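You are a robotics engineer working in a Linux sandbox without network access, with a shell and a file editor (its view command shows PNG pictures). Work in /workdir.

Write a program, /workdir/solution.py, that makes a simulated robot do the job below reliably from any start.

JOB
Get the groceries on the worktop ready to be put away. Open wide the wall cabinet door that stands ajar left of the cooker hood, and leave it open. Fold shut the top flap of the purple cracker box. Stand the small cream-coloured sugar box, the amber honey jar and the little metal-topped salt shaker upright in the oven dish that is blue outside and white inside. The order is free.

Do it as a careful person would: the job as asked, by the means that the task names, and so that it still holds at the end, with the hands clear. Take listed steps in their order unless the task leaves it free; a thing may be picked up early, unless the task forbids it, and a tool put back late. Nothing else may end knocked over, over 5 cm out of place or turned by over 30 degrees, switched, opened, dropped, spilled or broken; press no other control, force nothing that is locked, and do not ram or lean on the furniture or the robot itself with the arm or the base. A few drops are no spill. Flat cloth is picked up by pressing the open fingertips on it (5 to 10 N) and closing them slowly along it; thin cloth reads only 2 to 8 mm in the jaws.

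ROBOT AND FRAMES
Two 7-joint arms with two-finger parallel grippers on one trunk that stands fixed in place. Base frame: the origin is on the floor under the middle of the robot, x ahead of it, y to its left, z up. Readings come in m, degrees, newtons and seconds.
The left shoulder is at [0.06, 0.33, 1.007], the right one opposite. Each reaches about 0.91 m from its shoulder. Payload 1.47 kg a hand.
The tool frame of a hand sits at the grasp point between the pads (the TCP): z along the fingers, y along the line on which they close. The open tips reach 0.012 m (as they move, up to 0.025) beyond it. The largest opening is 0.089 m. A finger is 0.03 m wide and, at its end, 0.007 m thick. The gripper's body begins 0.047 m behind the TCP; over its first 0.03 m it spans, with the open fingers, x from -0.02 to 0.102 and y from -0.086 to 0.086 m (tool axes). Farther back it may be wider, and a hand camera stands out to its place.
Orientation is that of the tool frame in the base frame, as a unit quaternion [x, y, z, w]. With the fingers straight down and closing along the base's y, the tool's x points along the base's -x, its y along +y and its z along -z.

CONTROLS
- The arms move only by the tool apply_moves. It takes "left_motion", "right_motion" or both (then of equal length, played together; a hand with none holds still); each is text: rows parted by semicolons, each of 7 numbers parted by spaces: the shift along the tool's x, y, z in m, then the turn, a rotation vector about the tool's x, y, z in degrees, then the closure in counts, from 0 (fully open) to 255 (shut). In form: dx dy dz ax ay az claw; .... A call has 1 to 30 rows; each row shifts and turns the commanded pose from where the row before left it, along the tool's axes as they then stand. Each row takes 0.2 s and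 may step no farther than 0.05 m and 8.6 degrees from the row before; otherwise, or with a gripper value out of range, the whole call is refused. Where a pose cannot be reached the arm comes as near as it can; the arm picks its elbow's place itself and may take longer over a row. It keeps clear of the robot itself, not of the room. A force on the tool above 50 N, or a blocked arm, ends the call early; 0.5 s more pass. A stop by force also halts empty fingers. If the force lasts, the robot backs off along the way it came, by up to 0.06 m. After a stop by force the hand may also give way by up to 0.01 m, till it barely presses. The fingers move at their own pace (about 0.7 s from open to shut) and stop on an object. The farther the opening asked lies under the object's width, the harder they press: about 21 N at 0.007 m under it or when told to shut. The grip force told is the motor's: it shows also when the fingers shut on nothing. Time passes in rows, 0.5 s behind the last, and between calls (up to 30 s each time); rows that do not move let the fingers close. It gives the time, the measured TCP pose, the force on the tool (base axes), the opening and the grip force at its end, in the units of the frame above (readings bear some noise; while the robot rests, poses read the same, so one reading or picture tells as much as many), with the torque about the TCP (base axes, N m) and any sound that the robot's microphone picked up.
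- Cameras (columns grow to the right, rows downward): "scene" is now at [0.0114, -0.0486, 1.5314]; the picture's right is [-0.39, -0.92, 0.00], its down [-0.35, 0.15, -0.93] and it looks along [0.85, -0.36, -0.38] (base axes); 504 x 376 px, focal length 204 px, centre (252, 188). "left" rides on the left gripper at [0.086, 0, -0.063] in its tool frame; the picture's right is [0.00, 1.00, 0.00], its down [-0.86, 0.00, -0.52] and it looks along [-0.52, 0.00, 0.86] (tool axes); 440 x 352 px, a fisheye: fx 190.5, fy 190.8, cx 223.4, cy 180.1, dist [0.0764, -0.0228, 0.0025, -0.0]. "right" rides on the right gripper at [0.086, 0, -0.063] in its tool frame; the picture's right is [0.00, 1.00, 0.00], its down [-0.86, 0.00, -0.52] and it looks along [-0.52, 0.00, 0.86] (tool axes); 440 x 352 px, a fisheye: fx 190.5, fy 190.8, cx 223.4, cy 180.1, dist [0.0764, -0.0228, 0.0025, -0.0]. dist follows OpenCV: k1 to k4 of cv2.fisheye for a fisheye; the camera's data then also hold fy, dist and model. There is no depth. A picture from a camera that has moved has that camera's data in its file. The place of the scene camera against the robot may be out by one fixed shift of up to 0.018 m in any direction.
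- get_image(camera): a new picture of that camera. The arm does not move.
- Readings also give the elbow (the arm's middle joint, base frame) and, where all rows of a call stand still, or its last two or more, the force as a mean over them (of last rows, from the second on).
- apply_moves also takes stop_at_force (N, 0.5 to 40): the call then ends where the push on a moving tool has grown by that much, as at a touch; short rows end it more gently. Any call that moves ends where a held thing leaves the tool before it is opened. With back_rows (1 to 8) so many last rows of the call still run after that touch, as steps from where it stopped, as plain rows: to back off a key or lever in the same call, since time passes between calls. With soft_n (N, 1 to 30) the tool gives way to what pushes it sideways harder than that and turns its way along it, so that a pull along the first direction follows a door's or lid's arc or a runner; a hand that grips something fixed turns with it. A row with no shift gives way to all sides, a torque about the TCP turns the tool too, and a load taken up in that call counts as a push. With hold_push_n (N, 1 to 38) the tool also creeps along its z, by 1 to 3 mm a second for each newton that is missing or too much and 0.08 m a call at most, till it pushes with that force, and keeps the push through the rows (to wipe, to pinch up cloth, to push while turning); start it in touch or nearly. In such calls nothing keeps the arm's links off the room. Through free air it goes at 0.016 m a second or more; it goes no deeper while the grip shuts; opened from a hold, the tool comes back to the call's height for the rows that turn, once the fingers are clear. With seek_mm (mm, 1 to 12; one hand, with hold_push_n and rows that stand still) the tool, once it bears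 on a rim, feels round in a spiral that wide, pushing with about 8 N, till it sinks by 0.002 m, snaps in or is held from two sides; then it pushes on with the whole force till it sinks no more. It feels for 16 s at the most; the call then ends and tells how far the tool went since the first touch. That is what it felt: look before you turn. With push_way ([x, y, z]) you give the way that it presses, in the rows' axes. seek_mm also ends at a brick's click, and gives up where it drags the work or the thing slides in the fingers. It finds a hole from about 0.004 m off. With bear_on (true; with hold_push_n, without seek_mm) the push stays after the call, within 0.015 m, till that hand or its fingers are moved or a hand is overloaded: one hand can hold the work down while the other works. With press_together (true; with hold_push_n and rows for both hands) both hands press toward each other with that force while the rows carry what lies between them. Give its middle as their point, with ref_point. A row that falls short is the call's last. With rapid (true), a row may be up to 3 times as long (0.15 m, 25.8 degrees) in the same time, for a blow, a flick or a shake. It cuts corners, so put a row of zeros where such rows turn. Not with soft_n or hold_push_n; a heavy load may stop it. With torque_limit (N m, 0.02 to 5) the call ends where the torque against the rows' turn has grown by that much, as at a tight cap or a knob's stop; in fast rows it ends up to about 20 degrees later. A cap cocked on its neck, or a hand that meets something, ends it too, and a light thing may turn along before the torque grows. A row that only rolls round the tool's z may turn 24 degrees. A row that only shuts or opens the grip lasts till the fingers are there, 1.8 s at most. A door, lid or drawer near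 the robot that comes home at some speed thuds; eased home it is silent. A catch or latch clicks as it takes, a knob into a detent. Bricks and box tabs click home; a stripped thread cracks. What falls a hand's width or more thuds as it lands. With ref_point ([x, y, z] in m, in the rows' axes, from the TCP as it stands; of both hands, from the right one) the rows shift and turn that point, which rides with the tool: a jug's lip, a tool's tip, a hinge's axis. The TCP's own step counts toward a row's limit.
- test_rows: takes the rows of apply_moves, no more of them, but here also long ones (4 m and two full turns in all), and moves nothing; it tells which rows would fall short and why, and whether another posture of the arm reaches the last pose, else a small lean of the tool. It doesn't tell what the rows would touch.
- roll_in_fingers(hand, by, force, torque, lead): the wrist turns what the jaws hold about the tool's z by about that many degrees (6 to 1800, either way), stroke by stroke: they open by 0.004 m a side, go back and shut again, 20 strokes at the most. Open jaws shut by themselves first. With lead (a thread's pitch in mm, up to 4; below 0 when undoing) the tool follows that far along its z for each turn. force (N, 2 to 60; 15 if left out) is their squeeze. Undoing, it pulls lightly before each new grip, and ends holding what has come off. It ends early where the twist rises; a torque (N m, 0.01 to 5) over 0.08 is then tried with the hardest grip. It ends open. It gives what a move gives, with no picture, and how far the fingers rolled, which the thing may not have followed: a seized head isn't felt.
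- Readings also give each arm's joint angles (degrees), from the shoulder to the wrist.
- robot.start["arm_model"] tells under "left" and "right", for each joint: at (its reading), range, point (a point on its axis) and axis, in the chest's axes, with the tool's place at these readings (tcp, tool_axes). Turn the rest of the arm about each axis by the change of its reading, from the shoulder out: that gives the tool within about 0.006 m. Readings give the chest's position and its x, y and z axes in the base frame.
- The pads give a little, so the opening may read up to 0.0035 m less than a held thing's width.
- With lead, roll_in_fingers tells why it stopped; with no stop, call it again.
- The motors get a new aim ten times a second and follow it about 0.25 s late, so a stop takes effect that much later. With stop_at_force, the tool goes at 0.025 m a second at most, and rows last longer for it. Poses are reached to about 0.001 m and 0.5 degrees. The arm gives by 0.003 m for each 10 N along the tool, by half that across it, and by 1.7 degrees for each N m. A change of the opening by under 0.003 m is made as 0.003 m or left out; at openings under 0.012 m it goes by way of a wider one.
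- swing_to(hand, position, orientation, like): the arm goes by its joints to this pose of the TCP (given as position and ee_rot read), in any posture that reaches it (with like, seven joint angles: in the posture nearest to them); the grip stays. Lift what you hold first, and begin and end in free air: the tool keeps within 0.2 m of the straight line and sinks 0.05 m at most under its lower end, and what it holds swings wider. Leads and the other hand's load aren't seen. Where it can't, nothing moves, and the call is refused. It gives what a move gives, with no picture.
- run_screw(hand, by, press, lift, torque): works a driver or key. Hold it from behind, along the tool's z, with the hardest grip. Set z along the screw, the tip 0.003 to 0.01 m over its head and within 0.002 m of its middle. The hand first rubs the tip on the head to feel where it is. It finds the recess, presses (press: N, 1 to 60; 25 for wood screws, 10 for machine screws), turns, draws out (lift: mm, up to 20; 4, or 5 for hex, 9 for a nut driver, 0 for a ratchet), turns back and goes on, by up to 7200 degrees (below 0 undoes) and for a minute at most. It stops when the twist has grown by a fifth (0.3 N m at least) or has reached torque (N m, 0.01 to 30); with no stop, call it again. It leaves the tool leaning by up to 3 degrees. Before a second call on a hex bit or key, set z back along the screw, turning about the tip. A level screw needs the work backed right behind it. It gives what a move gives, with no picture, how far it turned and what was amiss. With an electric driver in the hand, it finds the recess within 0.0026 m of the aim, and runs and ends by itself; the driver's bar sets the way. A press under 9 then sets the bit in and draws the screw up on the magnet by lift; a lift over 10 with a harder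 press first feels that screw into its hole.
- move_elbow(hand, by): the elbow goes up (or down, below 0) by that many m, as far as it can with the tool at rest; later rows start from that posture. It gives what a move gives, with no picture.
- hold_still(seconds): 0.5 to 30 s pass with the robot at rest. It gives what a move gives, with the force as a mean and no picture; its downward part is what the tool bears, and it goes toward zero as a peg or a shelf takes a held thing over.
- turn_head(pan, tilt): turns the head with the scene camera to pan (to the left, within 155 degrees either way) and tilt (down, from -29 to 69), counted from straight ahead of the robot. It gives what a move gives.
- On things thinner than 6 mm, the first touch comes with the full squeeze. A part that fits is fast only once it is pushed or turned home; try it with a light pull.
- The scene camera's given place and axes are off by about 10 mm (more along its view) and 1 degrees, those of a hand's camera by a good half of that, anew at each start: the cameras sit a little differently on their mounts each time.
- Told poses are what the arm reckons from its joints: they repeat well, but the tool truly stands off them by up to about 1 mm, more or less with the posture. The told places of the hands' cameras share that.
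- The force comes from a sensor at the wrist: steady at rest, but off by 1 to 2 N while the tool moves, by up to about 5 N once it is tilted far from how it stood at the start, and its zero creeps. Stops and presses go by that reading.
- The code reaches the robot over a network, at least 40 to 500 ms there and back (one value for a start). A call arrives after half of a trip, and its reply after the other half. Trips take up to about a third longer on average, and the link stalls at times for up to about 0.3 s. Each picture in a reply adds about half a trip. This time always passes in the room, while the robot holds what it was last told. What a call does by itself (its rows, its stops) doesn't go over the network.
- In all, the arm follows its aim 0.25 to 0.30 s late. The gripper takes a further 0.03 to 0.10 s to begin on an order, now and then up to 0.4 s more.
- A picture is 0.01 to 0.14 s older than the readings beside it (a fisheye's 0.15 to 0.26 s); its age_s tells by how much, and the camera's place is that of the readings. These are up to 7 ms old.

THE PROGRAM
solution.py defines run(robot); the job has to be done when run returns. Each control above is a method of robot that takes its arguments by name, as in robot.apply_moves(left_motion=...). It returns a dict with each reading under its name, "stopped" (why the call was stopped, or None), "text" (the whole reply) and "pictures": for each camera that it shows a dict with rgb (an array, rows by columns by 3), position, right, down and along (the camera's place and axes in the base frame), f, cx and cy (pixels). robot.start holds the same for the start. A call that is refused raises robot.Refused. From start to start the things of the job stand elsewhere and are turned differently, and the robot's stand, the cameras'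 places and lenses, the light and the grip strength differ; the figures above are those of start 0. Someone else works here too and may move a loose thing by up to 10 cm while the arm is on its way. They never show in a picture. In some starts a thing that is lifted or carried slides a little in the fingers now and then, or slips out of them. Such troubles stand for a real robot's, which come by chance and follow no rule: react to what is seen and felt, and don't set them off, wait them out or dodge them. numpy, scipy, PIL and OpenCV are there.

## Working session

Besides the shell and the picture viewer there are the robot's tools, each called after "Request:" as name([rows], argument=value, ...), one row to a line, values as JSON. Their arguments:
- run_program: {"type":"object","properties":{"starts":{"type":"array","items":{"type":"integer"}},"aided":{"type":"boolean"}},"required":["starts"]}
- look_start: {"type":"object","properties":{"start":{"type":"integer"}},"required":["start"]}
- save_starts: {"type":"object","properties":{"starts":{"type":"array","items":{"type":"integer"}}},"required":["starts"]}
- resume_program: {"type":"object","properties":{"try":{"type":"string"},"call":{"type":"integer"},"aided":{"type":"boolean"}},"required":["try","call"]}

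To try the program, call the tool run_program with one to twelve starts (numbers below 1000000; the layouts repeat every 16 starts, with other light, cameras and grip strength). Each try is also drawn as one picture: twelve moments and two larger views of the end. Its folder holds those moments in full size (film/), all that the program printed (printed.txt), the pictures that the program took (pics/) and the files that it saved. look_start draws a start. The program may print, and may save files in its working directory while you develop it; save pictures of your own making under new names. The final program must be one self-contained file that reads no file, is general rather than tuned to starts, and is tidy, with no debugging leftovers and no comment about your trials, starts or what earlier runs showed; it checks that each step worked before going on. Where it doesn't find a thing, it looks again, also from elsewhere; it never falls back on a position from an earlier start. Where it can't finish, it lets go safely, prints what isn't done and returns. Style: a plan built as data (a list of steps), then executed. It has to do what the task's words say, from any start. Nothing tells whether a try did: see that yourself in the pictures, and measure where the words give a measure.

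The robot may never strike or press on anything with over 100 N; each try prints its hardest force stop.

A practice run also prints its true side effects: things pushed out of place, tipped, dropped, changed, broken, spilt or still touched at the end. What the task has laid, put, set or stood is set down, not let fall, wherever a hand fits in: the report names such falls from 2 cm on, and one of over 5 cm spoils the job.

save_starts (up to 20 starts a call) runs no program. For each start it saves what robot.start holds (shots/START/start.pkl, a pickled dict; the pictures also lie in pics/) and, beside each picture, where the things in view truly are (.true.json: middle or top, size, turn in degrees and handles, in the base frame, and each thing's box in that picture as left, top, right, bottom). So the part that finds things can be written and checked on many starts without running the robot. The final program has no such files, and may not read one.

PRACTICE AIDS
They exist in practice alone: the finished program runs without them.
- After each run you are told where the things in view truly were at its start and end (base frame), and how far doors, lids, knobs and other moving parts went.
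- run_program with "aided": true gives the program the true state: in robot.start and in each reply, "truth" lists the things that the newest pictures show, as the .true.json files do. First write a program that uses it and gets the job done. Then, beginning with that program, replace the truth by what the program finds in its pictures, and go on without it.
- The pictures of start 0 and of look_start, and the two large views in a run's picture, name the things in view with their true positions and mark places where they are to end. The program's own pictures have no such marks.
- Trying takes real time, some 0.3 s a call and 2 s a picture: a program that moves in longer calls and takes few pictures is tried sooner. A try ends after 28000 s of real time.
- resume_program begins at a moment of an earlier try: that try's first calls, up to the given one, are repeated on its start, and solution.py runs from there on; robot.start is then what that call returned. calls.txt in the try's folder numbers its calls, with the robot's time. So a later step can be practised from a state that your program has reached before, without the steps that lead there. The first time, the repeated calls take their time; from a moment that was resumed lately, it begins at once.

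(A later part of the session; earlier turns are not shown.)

View /workdir/dev/ends024.png

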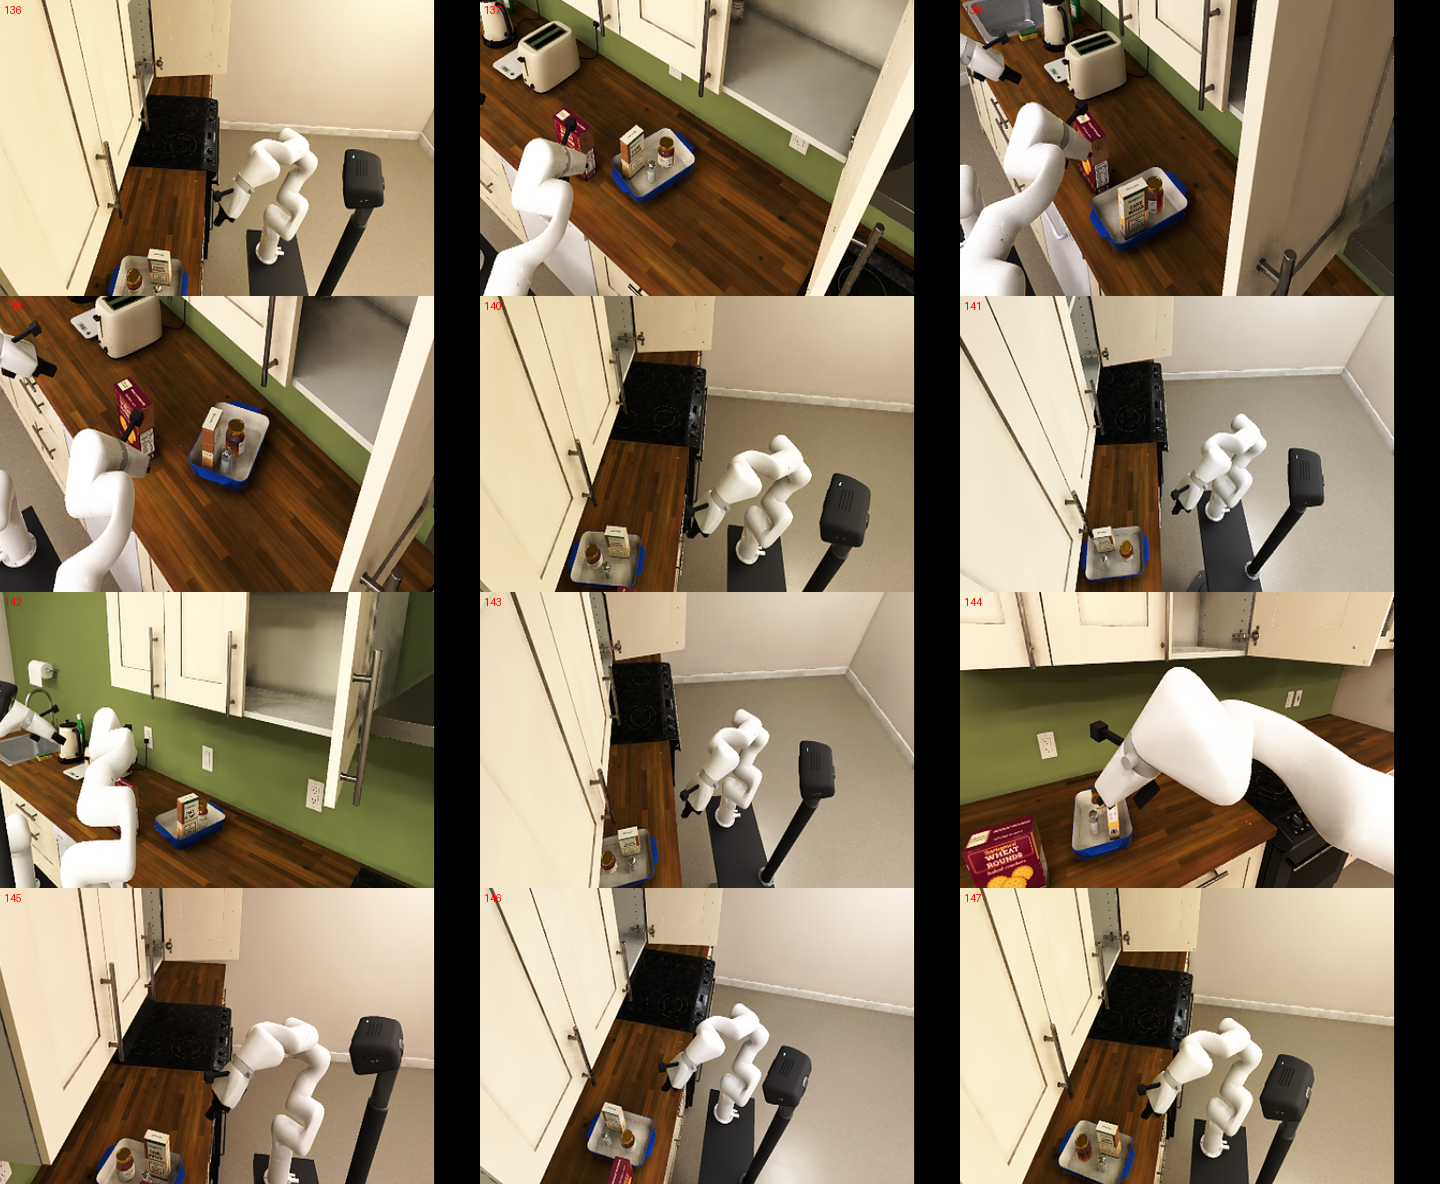

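Request:
run_program(starts=[148,149,150,151,160,161,162,163,164,165,166,167], aided=false)

```text
start 148: the program ran to its end; ended at 360 s after 187 calls; force stops 0; side effects: none; picture: runs/025_start148/film.png
truly, at the start (base frame, m): middle wall cabinet right door middle [0.578, -0.589, 1.846], turned to 29.0 degrees (shut 0.0, open 100.0); cracker box flap middle [0.562, 0.19, 1.158], turned to 59.9 degrees (shut 0.0, open 190.0); sugar box middle [0.512, -0.422, 1.0], turned 147.0 degrees; oven dish middle [0.518, -0.07, 0.945], turned 5.0 degrees; honey jar middle [0.478, -0.273, 0.963], turned 24.0 degrees; salt shaker middle [0.743, -0.357, 0.959], turned -47.0 degrees; sugar box flap middle [0.514, -0.419, 1.085], turned to -0.0 degrees (shut 0.0, open 190.0); lid middle [0.478, -0.273, 1.007], turned 24.0 degrees; cracker sleeve middle [0.55, 0.224, 1.019], turned -90.0 degrees; cracker box middle [0.55, 0.19, 1.02], turned -90.0 degrees; cracker sleeve middle [0.55, 0.156, 1.019], turned -70.0 degrees
truly, at the end (base frame, m): middle wall cabinet right door middle [0.478, -0.782, 1.846], turned to 100.0 degrees (shut 0.0, open 100.0); cracker box flap middle [0.545, 0.19, 1.125], turned to -0.0 degrees (shut 0.0, open 190.0); sugar box middle [0.475, -0.118, 1.006], turned -168.0 degrees; oven dish middle [0.518, -0.07, 0.945], turned 5.0 degrees; honey jar middle [0.584, -0.064, 0.969], turned 96.0 degrees; salt shaker middle [0.453, -0.046, 0.965], turned 23.0 degrees; sugar box flap middle [0.475, -0.114, 1.091], turned to -0.0 degrees (shut 0.0, open 190.0); lid middle [0.584, -0.064, 1.013], turned 96.0 degrees; cracker box middle [0.55, 0.19, 1.02], turned -90.0 degrees
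truly, parts that move: middle wall cabinet right door turns from 0 (shut) to 100 (open) degrees: 29 at the start, 29 to 100 on the way, 100 at the end; cracker box flap turns from 0 (shut) to 190 (open) degrees: 59.9 at the start, -0 to 59.9 on the way, -0 at the end; sugar box flap turns from 0 (shut) to 190 (open) degrees: -0 at the start, -0 to 0.1 on the way, -0 at the end; front left burner knob turns from 0 (shut) to 160 (open) degrees: 0 at the start, 0 to 0 on the way, 0 at the end; toaster browning dial turns from 0 (shut) to 250 (open) degrees: 100 at the start, 100 to 100 on the way, 100 at the end; toaster lever slides from 0 (shut) to 76 (open) mm: -0 at the start, -0 to -0 on the way, -0 at the end; wide top drawer slides from 0 (shut) to 480 (open) mm: 0 at the start, 0 to 0 on the way, 0 at the end; middle wall cabinet left door turns from 0 (shut) to 94 (open) degrees: 0 at the start, 0 to 0 on the way, 0 at the end
Done: fold the cracker box's flap shut
Done: stand the honey jar in the oven dish
Done: stand the salt shaker in the oven dish
Done: stand the sugar box in the oven dish
Done: open the cabinet door wide

start 149: the program ran to its end; ended at 366 s after 188 calls; force stops 0; side effects: none; picture: runs/025_start149/film.png
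truly, at the start (base frame, m): middle wall cabinet right door middle [0.528, -0.639, 1.846], turned to 29.0 degrees (shut 0.0, open 100.0); cracker box flap middle [0.512, 0.14, 1.158], turned to 59.9 degrees (shut 0.0, open 190.0); sugar box middle [0.373, -0.508, 1.0], turned -97.0 degrees; oven dish middle [0.56, -0.1, 0.945], turned 0.0 degrees; honey jar middle [0.503, -0.305, 0.963], turned 80.0 degrees; salt shaker middle [0.726, -0.34, 0.959], turned 114.0 degrees; sugar box flap middle [0.369, -0.507, 1.085], turned to -0.0 degrees (shut 0.0, open 190.0); lid middle [0.503, -0.305, 1.007], turned 80.0 degrees; cracker sleeve middle [0.5, 0.174, 1.019], turned -90.0 degrees; cracker box middle [0.5, 0.14, 1.02], turned -90.0 degrees; cracker sleeve middle [0.5, 0.106, 1.019], turned -70.0 degrees
truly, at the end (base frame, m): middle wall cabinet right door middle [0.428, -0.832, 1.846], turned to 100.0 degrees (shut 0.0, open 100.0); cracker box flap middle [0.495, 0.14, 1.125], turned to -0.0 degrees (shut 0.0, open 190.0); sugar box middle [0.516, -0.143, 1.006], turned 7.0 degrees; oven dish middle [0.56, -0.1, 0.945], turned 0.0 degrees; honey jar middle [0.628, -0.098, 0.969], turned 87.0 degrees; salt shaker middle [0.497, -0.069, 0.965], turned 131.0 degrees; sugar box flap middle [0.516, -0.147, 1.091], turned to -0.0 degrees (shut 0.0, open 190.0); lid middle [0.628, -0.098, 1.013], turned 87.0 degrees; cracker box middle [0.5, 0.14, 1.02], turned -90.0 degrees
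truly, parts that move: middle wall cabinet right door turns from 0 (shut) to 100 (open) degrees: 29 at the start, 29 to 100 on the way, 100 at the end; cracker box flap turns from 0 (shut) to 190 (open) degrees: 59.9 at the start, -0 to 59.9 on the way, -0 at the end; sugar box flap turns from 0 (shut) to 190 (open) degrees: -0 at the start, -0 to -0 on the way, -0 at the end; front left burner knob turns from 0 (shut) to 160 (open) degrees: 0 at the start, 0 to 0 on the way, 0 at the end; toaster browning dial turns from 0 (shut) to 250 (open) degrees: 100 at the start, 100 to 100 on the way, 100 at the end; toaster lever slides from 0 (shut) to 76 (open) mm: -0 at the start, -0 to -0 on the way, -0 at the end; wide top drawer slides from 0 (shut) to 480 (open) mm: 0 at the start, 0 to 0 on the way, 0 at the end; middle wall cabinet left door turns from 0 (shut) to 94 (open) degrees: 0 at the start, 0 to 0 on the way, 0 at the end
Done: fold the cracker box's flap shut
Done: stand the honey jar in the oven dish
Done: stand the salt shaker in the oven dish
Done: stand the sugar box in the oven dish
Done: open the cabinet door wide

start 150: the program ran to its end; ended at 432 s after 190 calls; force stops 0; side effects: none; picture: runs/025_start150/film.png
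truly, at the start (base frame, m): middle wall cabinet right door middle [0.528, -0.539, 1.846], turned to 29.0 degrees (shut 0.0, open 100.0); cracker box flap middle [0.512, 0.24, 1.158], turned to 59.9 degrees (shut 0.0, open 190.0); sugar box middle [0.52, -0.344, 1.0], turned 63.0 degrees; oven dish middle [0.511, -0.021, 0.945], turned -3.0 degrees; honey jar middle [0.486, -0.241, 0.963], turned 95.0 degrees; salt shaker middle [0.7, -0.265, 0.959], turned -112.0 degrees; sugar box flap middle [0.523, -0.346, 1.085], turned to -0.0 degrees (shut 0.0, open 190.0); cracker sleeve middle [0.5, 0.274, 1.019], turned -90.0 degrees; lid middle [0.486, -0.241, 1.007], turned 95.0 degrees; cracker box middle [0.5, 0.24, 1.02], turned -90.0 degrees; cracker sleeve middle [0.5, 0.206, 1.019], turned -70.0 degrees
truly, at the end (base frame, m): middle wall cabinet right door middle [0.428, -0.732, 1.846], turned to 100.0 degrees (shut 0.0, open 100.0); cracker box flap middle [0.495, 0.24, 1.125], turned to -0.0 degrees (shut 0.0, open 190.0); sugar box middle [0.559, -0.068, 1.006], turned -3.0 degrees; oven dish middle [0.511, -0.021, 0.945], turned -3.0 degrees; honey jar middle [0.451, -0.001, 0.969], turned 105.0 degrees; salt shaker middle [0.562, 0.008, 0.965], turned -28.0 degrees; sugar box flap middle [0.558, -0.072, 1.091], turned to -0.0 degrees (shut 0.0, open 190.0); lid middle [0.451, -0.001, 1.013], turned 105.0 degrees; cracker box middle [0.5, 0.24, 1.02], turned -90.0 degrees
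truly, parts that move: middle wall cabinet right door turns from 0 (shut) to 100 (open) degrees: 29 at the start, 29 to 100 on the way, 100 at the end; cracker box flap turns from 0 (shut) to 190 (open) degrees: 59.9 at the start, -0 to 59.9 on the way, -0 at the end; sugar box flap turns from 0 (shut) to 190 (open) degrees: -0 at the start, -0 to -0 on the way, -0 at the end; front left burner knob turns from 0 (shut) to 160 (open) degrees: 0 at the start, 0 to 0 on the way, 0 at the end; back left burner knob turns from 0 (shut) to 160 (open) degrees: 0 at the start, 0 to 0 on the way, 0 at the end; toaster browning dial turns from 0 (shut) to 250 (open) degrees: 100 at the start, 100 to 100 on the way, 100 at the end; wide top drawer slides from 0 (shut) to 480 (open) mm: 0 at the start, 0 to 0 on the way, 0 at the end; middle wall cabinet left door turns from 0 (shut) to 94 (open) degrees: 0 at the start, 0 to 0 on the way, 0 at the end
Done: fold the cracker box's flap shut
Done: stand the salt shaker in the oven dish
Done: stand the sugar box in the oven dish
Done: stand the honey jar in the oven dish
Done: open the cabinet door wide

start 151: the program ran to its end; ended at 398 s after 194 calls; force stops 0; side effects: none; picture: runs/025_start151/film.png
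truly, at the start (base frame, m): middle wall cabinet right door middle [0.678, -0.489, 1.846], turned to 29.0 degrees (shut 0.0, open 100.0); cracker box flap middle [0.662, 0.29, 1.158], turned to 59.9 degrees (shut 0.0, open 190.0); sugar box middle [0.661, -0.401, 1.0], turned -22.0 degrees; oven dish middle [0.623, 0.062, 0.945], turned -2.0 degrees; honey jar middle [0.579, -0.199, 0.963], turned -88.0 degrees; salt shaker middle [0.909, -0.336, 0.959], turned 166.0 degrees; lid middle [0.579, -0.199, 1.007], turned -88.0 degrees; sugar box flap middle [0.66, -0.405, 1.085], turned to -0.0 degrees (shut 0.0, open 190.0); cracker sleeve middle [0.65, 0.324, 1.019], turned -90.0 degrees; cracker box middle [0.65, 0.29, 1.02], turned -90.0 degrees; cracker sleeve middle [0.65, 0.256, 1.019], turned -70.0 degrees
truly, at the end (base frame, m): middle wall cabinet right door middle [0.578, -0.682, 1.846], turned to 100.0 degrees (shut 0.0, open 100.0); cracker box flap middle [0.645, 0.29, 1.125], turned to -0.0 degrees (shut 0.0, open 190.0); sugar box middle [0.703, 0.046, 1.006], turned 75.0 degrees; oven dish middle [0.623, 0.062, 0.945], turned -2.0 degrees; honey jar middle [0.546, 0.065, 0.969], turned -109.0 degrees; salt shaker middle [0.626, 0.095, 0.965], turned -155.0 degrees; lid middle [0.546, 0.065, 1.013], turned -109.0 degrees; sugar box flap middle [0.707, 0.045, 1.091], turned to -0.0 degrees (shut 0.0, open 190.0); cracker box middle [0.65, 0.29, 1.02], turned -90.0 degrees
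truly, parts that move: middle wall cabinet right door turns from 0 (shut) to 100 (open) degrees: 29 at the start, 29 to 100 on the way, 100 at the end; cracker box flap turns from 0 (shut) to 190 (open) degrees: 59.9 at the start, -0 to 59.9 on the way, -0 at the end; sugar box flap turns from 0 (shut) to 190 (open) degrees: -0 at the start, -0 to -0 on the way, -0 at the end; front left burner knob turns from 0 (shut) to 160 (open) degrees: 0 at the start, 0 to 0 on the way, 0 at the end; back left burner knob turns from 0 (shut) to 160 (open) degrees: 0 at the start, 0 to 0 on the way, 0 at the end; wide top drawer slides from 0 (shut) to 480 (open) mm: 0 at the start, 0 to 0 on the way, 0 at the end; middle wall cabinet left door turns from 0 (shut) to 94 (open) degrees: 0 at the start, 0 to 0 on the way, 0 at the end
Done: fold the cracker box's flap shut
Done: stand the sugar box in the oven dish
Done: stand the salt shaker in the oven dish
Done: stand the honey jar in the oven dish
Done: open the cabinet door wide

start 160: the program ran to its end; ended at 446 s after 229 calls; force stops 0; side effects: none; picture: runs/025_start160/film.png
truly, at the start (base frame, m): middle wall cabinet right door middle [0.578, -0.589, 1.846], turned to 29.0 degrees (shut 0.0, open 100.0); cracker box flap middle [0.562, 0.19, 1.158], turned to 59.9 degrees (shut 0.0, open 190.0); sugar box middle [0.544, -0.578, 1.0], turned 44.0 degrees; oven dish middle [0.699, -0.085, 0.945], turned -6.0 degrees; honey jar middle [0.482, -0.318, 0.963], turned -100.0 degrees; salt shaker middle [0.799, -0.45, 0.959], turned 148.0 degrees; lid middle [0.482, -0.318, 1.007], turned -100.0 degrees; cracker sleeve middle [0.55, 0.224, 1.019], turned -90.0 degrees; cracker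 box middle [0.55, 0.19, 1.02], turned -90.0 degrees; cracker sleeve middle [0.55, 0.156, 1.019], turned -70.0 degrees; sugar box flap middle [0.547, -0.581, 1.085], turned to -0.0 degrees (shut 0.0, open 190.0)
truly, at the end (base frame, m): middle wall cabinet right door middle [0.478, -0.782, 1.846], turned to 100.0 degrees (shut 0.0, open 100.0); cracker box flap middle [0.545, 0.19, 1.125], turned to -0.0 degrees (shut 0.0, open 190.0); sugar box middle [0.648, -0.123, 1.006], turned -11.0 degrees; oven dish middle [0.699, -0.085, 0.945], turned -6.0 degrees; honey jar middle [0.764, -0.091, 0.969], turned -81.0 degrees; salt shaker middle [0.675, -0.049, 0.965], turned -165.0 degrees; sugar box flap middle [0.647, -0.127, 1.091], turned to -0.0 degrees (shut 0.0, open 190.0); cracker box middle [0.55, 0.19, 1.02], turned -90.0 degrees
truly, parts that move: middle wall cabinet right door turns from 0 (shut) to 100 (open) degrees: 29 at the start, 29 to 100 on the way, 100 at the end; cracker box flap turns from 0 (shut) to 190 (open) degrees: 59.9 at the start, -0 to 59.9 on the way, -0 at the end; sugar box flap turns from 0 (shut) to 190 (open) degrees: -0 at the start, -0 to 0.1 on the way, -0 at the end; front left burner knob turns from 0 (shut) to 160 (open) degrees: 0 at the start, 0 to 0 on the way, 0 at the end; toaster browning dial turns from 0 (shut) to 250 (open) degrees: 100 at the start, 100 to 100 on the way, 100 at the end; toaster lever slides from 0 (shut) to 76 (open) mm: -0 at the start, -0 to -0 on the way, -0 at the end; wide top drawer slides from 0 (shut) to 480 (open) mm: 0 at the start, 0 to 0 on the way, 0 at the end; back left burner knob turns from 0 (shut) to 160 (open) degrees: 0 at the start, 0 to 0 on the way, 0 at the end
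Setback in trying to stand the honey jar in the oven dish: the right arm was stopped: stopped in row 3 (right hand): the held thing left the tool; the commanded pose is now the measured one.
Done: fold the cracker box's flap shut
Done: stand the honey jar in the oven dish
Done: stand the salt shaker in the oven dish
Done: stand the sugar box in the oven dish
Done: open the cabinet door wide

start 161: the program ran to its end; ended at 384 s after 189 calls; force stops 0; side effects: none; picture: runs/025_start161/film.png
truly, at the start (base frame, m): middle wall cabinet right door middle [0.578, -0.639, 1.846], turned to 29.0 degrees (shut 0.0, open 100.0); cracker box flap middle [0.562, 0.14, 1.158], turned to 59.9 degrees (shut 0.0, open 190.0); sugar box middle [0.503, -0.502, 1.0], turned 23.0 degrees; oven dish middle [0.642, -0.11, 0.945], turned 168.0 degrees; honey jar middle [0.545, -0.332, 0.963], turned -159.0 degrees; salt shaker middle [0.712, -0.455, 0.959], turned -179.0 degrees; sugar box flap middle [0.505, -0.506, 1.085], turned to -0.0 degrees (shut 0.0, open 190.0); lid middle [0.545, -0.332, 1.007], turned -159.0 degrees; cracker sleeve middle [0.55, 0.174, 1.019], turned -90.0 degrees; cracker box middle [0.55, 0.14, 1.02], turned -90.0 degrees; cracker sleeve middle [0.55, 0.106, 1.019], turned -70.0 degrees
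truly, at the end (base frame, m): middle wall cabinet right door middle [0.478, -0.832, 1.846], turned to 100.0 degrees (shut 0.0, open 100.0); cracker box flap middle [0.545, 0.14, 1.125], turned to -0.0 degrees (shut 0.0, open 190.0); sugar box middle [0.586, -0.144, 1.006], turned -11.0 degrees; oven dish middle [0.642, -0.11, 0.945], turned 168.0 degrees; honey jar middle [0.707, -0.124, 0.969], turned -126.0 degrees; salt shaker middle [0.604, -0.07, 0.965], turned -109.0 degrees; sugar box flap middle [0.585, -0.148, 1.091], turned to -0.0 degrees (shut 0.0, open 190.0); cracker box middle [0.55, 0.14, 1.02], turned -90.0 degrees; lid middle [0.707, -0.124, 1.013], turned -126.0 degrees
truly, parts that move: middle wall cabinet right door turns from 0 (shut) to 100 (open) degrees: 29 at the start, 29 to 100 on the way, 100 at the end; cracker box flap turns from 0 (shut) to 190 (open) degrees: 59.9 at the start, -0 to 59.9 on the way, -0 at the end; sugar box flap turns from 0 (shut) to 190 (open) degrees: -0 at the start, -0 to 0.1 on the way, -0 at the end; front left burner knob turns from 0 (shut) to 160 (open) degrees: 0 at the start, 0 to 0 on the way, 0 at the end; toaster browning dial turns from 0 (shut) to 250 (open) degrees: 100 at the start, 100 to 100 on the way, 100 at the end; toaster lever slides from 0 (shut) to 76 (open) mm: -0 at the start, -0 to -0 on the way, -0 at the end; wide top drawer slides from 0 (shut) to 480 (open) mm: 0 at the start, 0 to 0 on the way, 0 at the end; middle wall cabinet left door turns from 0 (shut) to 94 (open) degrees: 0 at the start, 0 to 0 on the way, 0 at the end
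Done: fold the cracker box's flap shut
Done: stand the honey jar in the oven dish
Done: stand the salt shaker in the oven dish
Done: stand the sugar box in the oven dish
Done: open the cabinet door wide

start 162: the program ran to its end; ended at 371 s after 189 calls; force stops 0; side effects: none; picture: runs/025_start162/film.png
truly, at the start (base frame, m): middle wall cabinet right door middle [0.528, -0.539, 1.846], turned to 29.0 degrees (shut 0.0, open 100.0); cracker box flap middle [0.512, 0.24, 1.158], turned to 59.9 degrees (shut 0.0, open 190.0); sugar box middle [0.48, -0.387, 1.0], turned 17.0 degrees; oven dish middle [0.584, 0.02, 0.945], turned 178.0 degrees; honey jar middle [0.43, -0.202, 0.963], turned -148.0 degrees; salt shaker middle [0.834, -0.159, 0.959], turned -134.0 degrees; sugar box flap middle [0.481, -0.391, 1.085], turned to -0.0 degrees (shut 0.0, open 190.0); lid middle [0.43, -0.202, 1.007], turned -148.0 degrees; cracker sleeve middle [0.5, 0.274, 1.019], turned -90.0 degrees; cracker box middle [0.5, 0.24, 1.02], turned -90.0 degrees; cracker sleeve middle [0.5, 0.206, 1.019], turned -70.0 degrees
truly, at the end (base frame, m): middle wall cabinet right door middle [0.428, -0.732, 1.846], turned to 100.0 degrees (shut 0.0, open 100.0); cracker box flap middle [0.495, 0.24, 1.125], turned to -0.0 degrees (shut 0.0, open 190.0); sugar box middle [0.63, -0.027, 1.006], turned -2.0 degrees; oven dish middle [0.584, 0.02, 0.945], turned 178.0 degrees; honey jar middle [0.537, 0.038, 0.969], turned -126.0 degrees; salt shaker middle [0.653, 0.048, 0.965], turned -101.0 degrees; sugar box flap middle [0.63, -0.031, 1.091], turned to -0.0 degrees (shut 0.0, open 190.0); lid middle [0.537, 0.038, 1.013], turned -126.0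 degrees; cracker box middle [0.5, 0.24, 1.02], turned -90.0 degrees
truly, parts that move: middle wall cabinet right door turns from 0 (shut) to 100 (open) degrees: 29 at the start, 29 to 100 on the way, 100 at the end; cracker box flap turns from 0 (shut) to 190 (open) degrees: 59.9 at the start, -0 to 59.9 on the way, -0 at the end; sugar box flap turns from 0 (shut) to 190 (open) degrees: -0 at the start, -0 to 0.1 on the way, -0 at the end; front left burner knob turns from 0 (shut) to 160 (open) degrees: 0 at the start, 0 to 0 on the way, 0 at the end; back left burner knob turns from 0 (shut) to 160 (open) degrees: 0 at the start, 0 to 0 on the way, 0 at the end; toaster browning dial turns from 0 (shut) to 250 (open) degrees: 100 at the start, 100 to 100 on the way, 100 at the end; wide top drawer slides from 0 (shut) to 480 (open) mm: 0 at the start, 0 to 0 on the way, 0 at the end; middle wall cabinet left door turns from 0 (shut) to 94 (open) degrees: 0 at the start, 0 to 0 on the way, 0 at the end
Done: fold the cracker box's flap shut
Done: stand the salt shaker in the oven dish
Done: stand the honey jar in the oven dish
Done: stand the sugar box in the oven dish
Done: open the cabinet door wide

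start 163: the program ran to its end; ended at 368 s after 187 calls; force stops 0; side effects: none; picture: runs/025_start163/film.png
truly, at the start (base frame, m): middle wall cabinet right door middle [0.528, -0.589, 1.846], turned to 29.0 degrees (shut 0.0, open 100.0); cracker box flap middle [0.512, 0.19, 1.158], turned to 59.9 degrees (shut 0.0, open 190.0); sugar box middle [0.562, -0.462, 1.0], turned -145.0 degrees; oven dish middle [0.607, -0.075, 0.945], turned -9.0 degrees; honey jar middle [0.445, -0.35, 0.963], turned 31.0 degrees; salt shaker middle [0.585, -0.321, 0.959], turned -151.0 degrees; lid middle [0.445, -0.35, 1.007], turned 31.0 degrees; cracker sleeve middle [0.5, 0.224, 1.019], turned -90.0 degrees; sugar box flap middle [0.56, -0.459, 1.085], turned to -0.0 degrees (shut 0.0, open 190.0); cracker box middle [0.5, 0.19, 1.02], turned -90.0 degrees; cracker sleeve middle [0.5, 0.156, 1.019], turned -70.0 degrees
truly, at the end (base frame, m): middle wall cabinet right door middle [0.428, -0.782, 1.846], turned to 100.0 degrees (shut 0.0, open 100.0); cracker box flap middle [0.495, 0.19, 1.125], turned to -0.0 degrees (shut 0.0, open 190.0); sugar box middle [0.555, -0.111, 1.006], turned 174.0 degrees; oven dish middle [0.607, -0.075, 0.945], turned -9.0 degrees; honey jar middle [0.675, -0.081, 0.969], turned 54.0 degrees; salt shaker middle [0.563, -0.037, 0.965], turned -106.0 degrees; sugar box flap middle [0.555, -0.107, 1.091], turned to -0.0 degrees (shut 0.0, open 190.0); cracker box middle [0.5, 0.19, 1.02], turned -90.0 degrees; lid middle [0.675, -0.081, 1.013], turned 54.0 degrees
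truly, parts that move: middle wall cabinet right door turns from 0 (shut) to 100 (open) degrees: 29 at the start, 29 to 100 on the way, 100 at the end; cracker box flap turns from 0 (shut) to 190 (open) degrees: 59.9 at the start, -0 to 59.9 on the way, -0 at the end; sugar box flap turns from 0 (shut) to 190 (open) degrees: -0 at the start, -0 to -0 on the way, -0 at the end; front left burner knob turns from 0 (shut) to 160 (open) degrees: 0 at the start, 0 to 0 on the way, 0 at the end; toaster browning dial turns from 0 (shut) to 250 (open) degrees: 100 at the start, 100 to 100 on the way, 100 at the end; toaster lever slides from 0 (shut) to 76 (open) mm: -0 at the start, -0 to -0 on the way, -0 at the end; wide top drawer slides from 0 (shut) to 480 (open) mm: 0 at the start, 0 to 0 on the way, 0 at the end; middle wall cabinet left door turns from 0 (shut) to 94 (open) degrees: 0 at the start, 0 to 0 on the way, 0 at the end
Done: fold the cracker box's flap shut
Done: stand the honey jar in the oven dish
Done: stand the salt shaker in the oven dish
Done: stand the sugar box in the oven dish
Done: open the cabinet door wide

start 164: the program ran to its end; ended at 401 s after 186 calls; force stops 0; side effects: none; picture: runs/025_start164/film.png
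truly, at the start (base frame, m): middle wall cabinet right door middle [0.578, -0.589, 1.846], turned to 29.0 degrees (shut 0.0, open 100.0); cracker box flap middle [0.562, 0.19, 1.158], turned to 59.9 degrees (shut 0.0, open 190.0); sugar box middle [0.512, -0.422, 1.0], turned 147.0 degrees; oven dish middle [0.518, -0.07, 0.945], turned 5.0 degrees; honey jar middle [0.478, -0.273, 0.963], turned 24.0 degrees; salt shaker middle [0.743, -0.357, 0.959], turned -47.0 degrees; sugar box flap middle [0.514, -0.419, 1.085], turned to -0.0 degrees (shut 0.0, open 190.0); lid middle [0.478, -0.273, 1.007], turned 24.0 degrees; cracker sleeve middle [0.55, 0.224, 1.019], turned -90.0 degrees; cracker box middle [0.55, 0.19, 1.02], turned -90.0 degrees; cracker sleeve middle [0.55, 0.156, 1.019], turned -70.0 degrees
truly, at the end (base frame, m): middle wall cabinet right door middle [0.478, -0.782, 1.846], turned to 100.0 degrees (shut 0.0, open 100.0); cracker box flap middle [0.545, 0.19, 1.125], turned to -0.0 degrees (shut 0.0, open 190.0); sugar box middle [0.478, -0.119, 1.006], turned -168.0 degrees; oven dish middle [0.518, -0.07, 0.945], turned 5.0 degrees; honey jar middle [0.586, -0.065, 0.969], turned 97.0 degrees; salt shaker middle [0.452, -0.047, 0.965], turned 20.0 degrees; sugar box flap middle [0.477, -0.115, 1.091], turned to -0.0 degrees (shut 0.0, open 190.0); lid middle [0.586, -0.065, 1.013], turned 97.0 degrees; cracker box middle [0.55, 0.19, 1.02], turned -90.0 degrees
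truly, parts that move: middle wall cabinet right door turns from 0 (shut) to 100 (open) degrees: 29 at the start, 29 to 100 on the way, 100 at the end; cracker box flap turns from 0 (shut) to 190 (open) degrees: 59.9 at the start, -0 to 59.9 on the way, -0 at the end; sugar box flap turns from 0 (shut) to 190 (open) degrees: -0 at the start, -0 to -0 on the way, -0 at the end; front left burner knob turns from 0 (shut) to 160 (open) degrees: 0 at the start, 0 to 0 on the way, 0 at the end; toaster browning dial turns from 0 (shut) to 250 (open) degrees: 100 at the start, 100 to 100 on the way, 100 at the end; toaster lever slides from 0 (shut) to 76 (open) mm: -0 at the start, -0 to -0 on the way, -0 at the end; wide top drawer slides from 0 (shut) to 480 (open) mm: 0 at the start, 0 to 0 on the way, 0 at the end; middle wall cabinet left door turns from 0 (shut) to 94 (open) degrees: 0 at the start, 0 to 0 on the way, 0 at the end
Done: fold the cracker box's flap shut
Done: stand the honey jar in the oven dish
Done: stand the salt shaker in the oven dish
Done: stand the sugar box in the oven dish
Done: open the cabinet door wide

start 165: the program ran to its end; ended at 405 s after 188 calls; force stops 0; side effects: none; picture: runs/025_start165/film.png
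truly, at the start (base frame, m): middle wall cabinet right door middle [0.528, -0.639, 1.846], turned to 29.0 degrees (shut 0.0, open 100.0); cracker box flap middle [0.512, 0.14, 1.158], turned to 59.9 degrees (shut 0.0, open 190.0); sugar box middle [0.373, -0.508, 1.0], turned -97.0 degrees; oven dish middle [0.56, -0.1, 0.945], turned 0.0 degrees; honey jar middle [0.503, -0.305, 0.963], turned 80.0 degrees; salt shaker middle [0.726, -0.34, 0.959], turned 114.0 degrees; sugar box flap middle [0.369, -0.507, 1.085], turned to -0.0 degrees (shut 0.0, open 190.0); lid middle [0.503, -0.305, 1.007], turned 80.0 degrees; cracker sleeve middle [0.5, 0.174, 1.019], turned -90.0 degrees; cracker box middle [0.5, 0.14, 1.02], turned -90.0 degrees; cracker sleeve middle [0.5, 0.106, 1.019], turned -70.0 degrees
truly, at the end (base frame, m): middle wall cabinet right door middle [0.428, -0.832, 1.846], turned to 100.0 degrees (shut 0.0, open 100.0); cracker box flap middle [0.495, 0.14, 1.125], turned to -0.0 degrees (shut 0.0, open 190.0); sugar box middle [0.514, -0.145, 1.006], turned 7.0 degrees; oven dish middle [0.56, -0.1, 0.945], turned 0.0 degrees; honey jar middle [0.627, -0.099, 0.969], turned 87.0 degrees; salt shaker middle [0.496, -0.07, 0.965], turned 130.0 degrees; sugar box flap middle [0.515, -0.149, 1.091], turned to -0.0 degrees (shut 0.0, open 190.0); cracker box middle [0.5, 0.14, 1.02], turned -90.0 degrees; lid middle [0.627, -0.099, 1.013], turned 87.0 degrees
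truly, parts that move: middle wall cabinet right door turns from 0 (shut) to 100 (open) degrees: 29 at the start, 29 to 100 on the way, 100 at the end; cracker box flap turns from 0 (shut) to 190 (open) degrees: 59.9 at the start, -0 to 59.9 on the way, -0 at the end; sugar box flap turns from 0 (shut) to 190 (open) degrees: -0 at the start, -0 to -0 on the way, -0 at the end; front left burner knob turns from 0 (shut) to 160 (open) degrees: 0 at the start, 0 to 0 on the way, 0 at the end; toaster browning dial turns from 0 (shut) to 250 (open) degrees: 100 at the start, 100 to 100 on the way, 100 at the end; toaster lever slides from 0 (shut) to 76 (open) mm: -0 at the start, -0 to -0 on the way, -0 at the end; wide top drawer slides from 0 (shut) to 480 (open) mm: 0 at the start, 0 to 0 on the way, 0 at the end; middle wall cabinet left door turns from 0 (shut) to 94 (open) degrees: 0 at the start, 0 to 0 on the way, 0 at the end
Done: fold the cracker box's flap shut
Done: stand the honey jar in the oven dish
Done: stand the salt shaker in the oven dish
Done: stand the sugar box in the oven dish
Done: open the cabinet door wide

start 166: the program ran to its end; ended at 354 s after 193 calls; force stops 0; side effects: none; picture: runs/025_start166/film.png
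truly, at the start (base frame, m): middle wall cabinet right door middle [0.528, -0.539, 1.846], turned to 29.0 degrees (shut 0.0, open 100.0); cracker box flap middle [0.512, 0.24, 1.158], turned to 59.9 degrees (shut 0.0, open 190.0); sugar box middle [0.52, -0.344, 1.0], turned 63.0 degrees; oven dish middle [0.511, -0.021, 0.945], turned -3.0 degrees; honey jar middle [0.486, -0.241, 0.963], turned 95.0 degrees; salt shaker middle [0.7, -0.265, 0.959], turned -112.0 degrees; sugar box flap middle [0.523, -0.346, 1.085], turned to -0.0 degrees (shut 0.0, open 190.0); cracker sleeve middle [0.5, 0.274, 1.019], turned -90.0 degrees; lid middle [0.486, -0.241, 1.007], turned 95.0 degrees; cracker box middle [0.5, 0.24, 1.02], turned -90.0 degrees; cracker sleeve middle [0.5, 0.206, 1.019], turned -70.0 degrees
truly, at the end (base frame, m): middle wall cabinet right door middle [0.428, -0.732, 1.846], turned to 100.0 degrees (shut 0.0, open 100.0); cracker box flap middle [0.495, 0.24, 1.125], turned to -0.0 degrees (shut 0.0, open 190.0); sugar box middle [0.56, -0.069, 1.006], turned -3.0 degrees; oven dish middle [0.511, -0.021, 0.945], turned -3.0 degrees; honey jar middle [0.452, 0.0, 0.969], turned 104.0 degrees; salt shaker middle [0.565, 0.008, 0.965], turned -35.0 degrees; sugar box flap middle [0.559, -0.073, 1.091], turned to -0.0 degrees (shut 0.0, open 190.0); lid middle [0.452, 0.0, 1.013], turned 104.0 degrees; cracker box middle [0.5, 0.24, 1.02], turned -90.0 degrees
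truly, parts that move: middle wall cabinet right door turns from 0 (shut) to 100 (open) degrees: 29 at the start, 29 to 100 on the way, 100 at the end; cracker box flap turns from 0 (shut) to 190 (open) degrees: 59.9 at the start, -0 to 59.9 on the way, -0 at the end; sugar box flap turns from 0 (shut) to 190 (open) degrees: -0 at the start, -0 to -0 on the way, -0 at the end; front left burner knob turns from 0 (shut) to 160 (open) degrees: 0 at the start, 0 to 0 on the way, 0 at the end; back left burner knob turns from 0 (shut) to 160 (open) degrees: 0 at the start, 0 to 0 on the way, 0 at the end; toaster browning dial turns from 0 (shut) to 250 (open) degrees: 100 at the start, 100 to 100 on the way, 100 at the end; toaster lever slides from 0 (shut) to 76 (open) mm: -0 at the start, -0 to -0 on the way, -0 at the end; wide top drawer slides from 0 (shut) to 480 (open) mm: 0 at the start, 0 to 0 on the way, 0 at the end
Done: fold the cracker box's flap shut
Done: stand the salt shaker in the oven dish
Done: stand the sugar box in the oven dish
Done: stand the honey jar in the oven dish
Done: open the cabinet door wide

start 167: the program ran to its end; ended at 368 s after 196 calls; force stops 0; side effects: none; picture: runs/025_start167/film.png
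truly, at the start (base frame, m): middle wall cabinet right door middle [0.678, -0.489, 1.846], turned to 29.0 degrees (shut 0.0, open 100.0); cracker box flap middle [0.662, 0.29, 1.158], turned to 59.9 degrees (shut 0.0, open 190.0); sugar box middle [0.661, -0.401, 1.0], turned -22.0 degrees; oven dish middle [0.623, 0.062, 0.945], turned -2.0 degrees; honey jar middle [0.579, -0.199, 0.963], turned -88.0 degrees; salt shaker middle [0.909, -0.336, 0.959], turned 166.0 degrees; lid middle [0.579, -0.199, 1.007], turned -88.0 degrees; sugar box flap middle [0.66, -0.405, 1.085], turned to -0.0 degrees (shut 0.0, open 190.0); cracker sleeve middle [0.65, 0.324, 1.019], turned -90.0 degrees; cracker box middle [0.65, 0.29, 1.02], turned -90.0 degrees; cracker sleeve middle [0.65, 0.256, 1.019], turned -70.0 degrees
truly, at the end (base frame, m): middle wall cabinet right door middle [0.578, -0.682, 1.846], turned to 100.0 degrees (shut 0.0, open 100.0); cracker box flap middle [0.645, 0.29, 1.125], turned to -0.0 degrees (shut 0.0, open 190.0); sugar box middle [0.704, 0.044, 1.006], turned 75.0 degrees; oven dish middle [0.623, 0.062, 0.945], turned -2.0 degrees; honey jar middle [0.546, 0.066, 0.969], turned -109.0 degrees; salt shaker middle [0.628, 0.094, 0.965], turned -157.0 degrees; lid middle [0.546, 0.066, 1.013], turned -109.0 degrees; sugar box flap middle [0.708, 0.043, 1.091], turned to -0.0 degrees (shut 0.0, open 190.0); cracker box middle [0.65, 0.29, 1.02], turned -90.0 degrees
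truly, parts that move: middle wall cabinet right door turns from 0 (shut) to 100 (open) degrees: 29 at the start, 29 to 100 on the way, 100 at the end; cracker box flap turns from 0 (shut) to 190 (open) degrees: 59.9 at the start, -0 to 59.9 on the way, -0 at the end; sugar box flap turns from 0 (shut) to 190 (open) degrees: -0 at the start, -0 to -0 on the way, -0 at the end; front left burner knob turns from 0 (shut) to 160 (open) degrees: 0 at the start, 0 to 0 on the way, 0 at the end; back left burner knob turns from 0 (shut) to 160 (open) degrees: 0 at the start, 0 to 0 on the way, 0 at the end; wide top drawer slides from 0 (shut) to 480 (open) mm: 0 at the start, 0 to 0 on the way, 0 at the end; middle wall cabinet left door turns from 0 (shut) to 94 (open) degrees: 0 at the start, 0 to 0 on the way, 0 at the end
Done: fold the cracker box's flap shut
Done: stand the sugar box in the oven dish
Done: stand the salt shaker in the oven dish
Done: stand the honey jar in the oven dish
Done: open the cabinet door wide
```

```bash
cd /workdir; python3 - <<'E'
import glob
from PIL import Image, ImageDraw
ims=[]
for s in [148,149,150,151,*range(160,168)]:
    im=Image.open(f'runs/025_start{s}/film.png').convert('RGB')
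    im=im.crop((700,600,1220,860)).resize((480,240),Image.LANCZOS)
    ImageDraw.Draw(im).text((4,4),str(s),fill=(255,255,255)); ims.append(im)
M=Image.new('RGB',(480*3,240*4))
for i,im in enumerate(ims): M.paste(im,(480*(i%3),240*(i//3)))
M.save('dev/ends025.png')
E
head -5 runs/025_start160/calls.txt | cut -c1-250; grep -il "thud" runs/02[45]_*/calls.txt; for s in runs/02[45]_*; do cmp -s $s/solution.py solution.py || echo differs $s; done; grep -c Setback runs/02[45]_*/printed.txt | grep -v ":0"; md5sum solution.py
```

```text
1 4.2 s apply_moves
2 8.5 s apply_moves
3 10.0 s apply_moves
4 12.1 s apply_moves
5 13.2 s hold_still
runs/024_start137/printed.txt:3
runs/024_start140/printed.txt:1
runs/025_start160/printed.txt:1
a97f926aa640a70024e3e623a828f05c  solution.py
```

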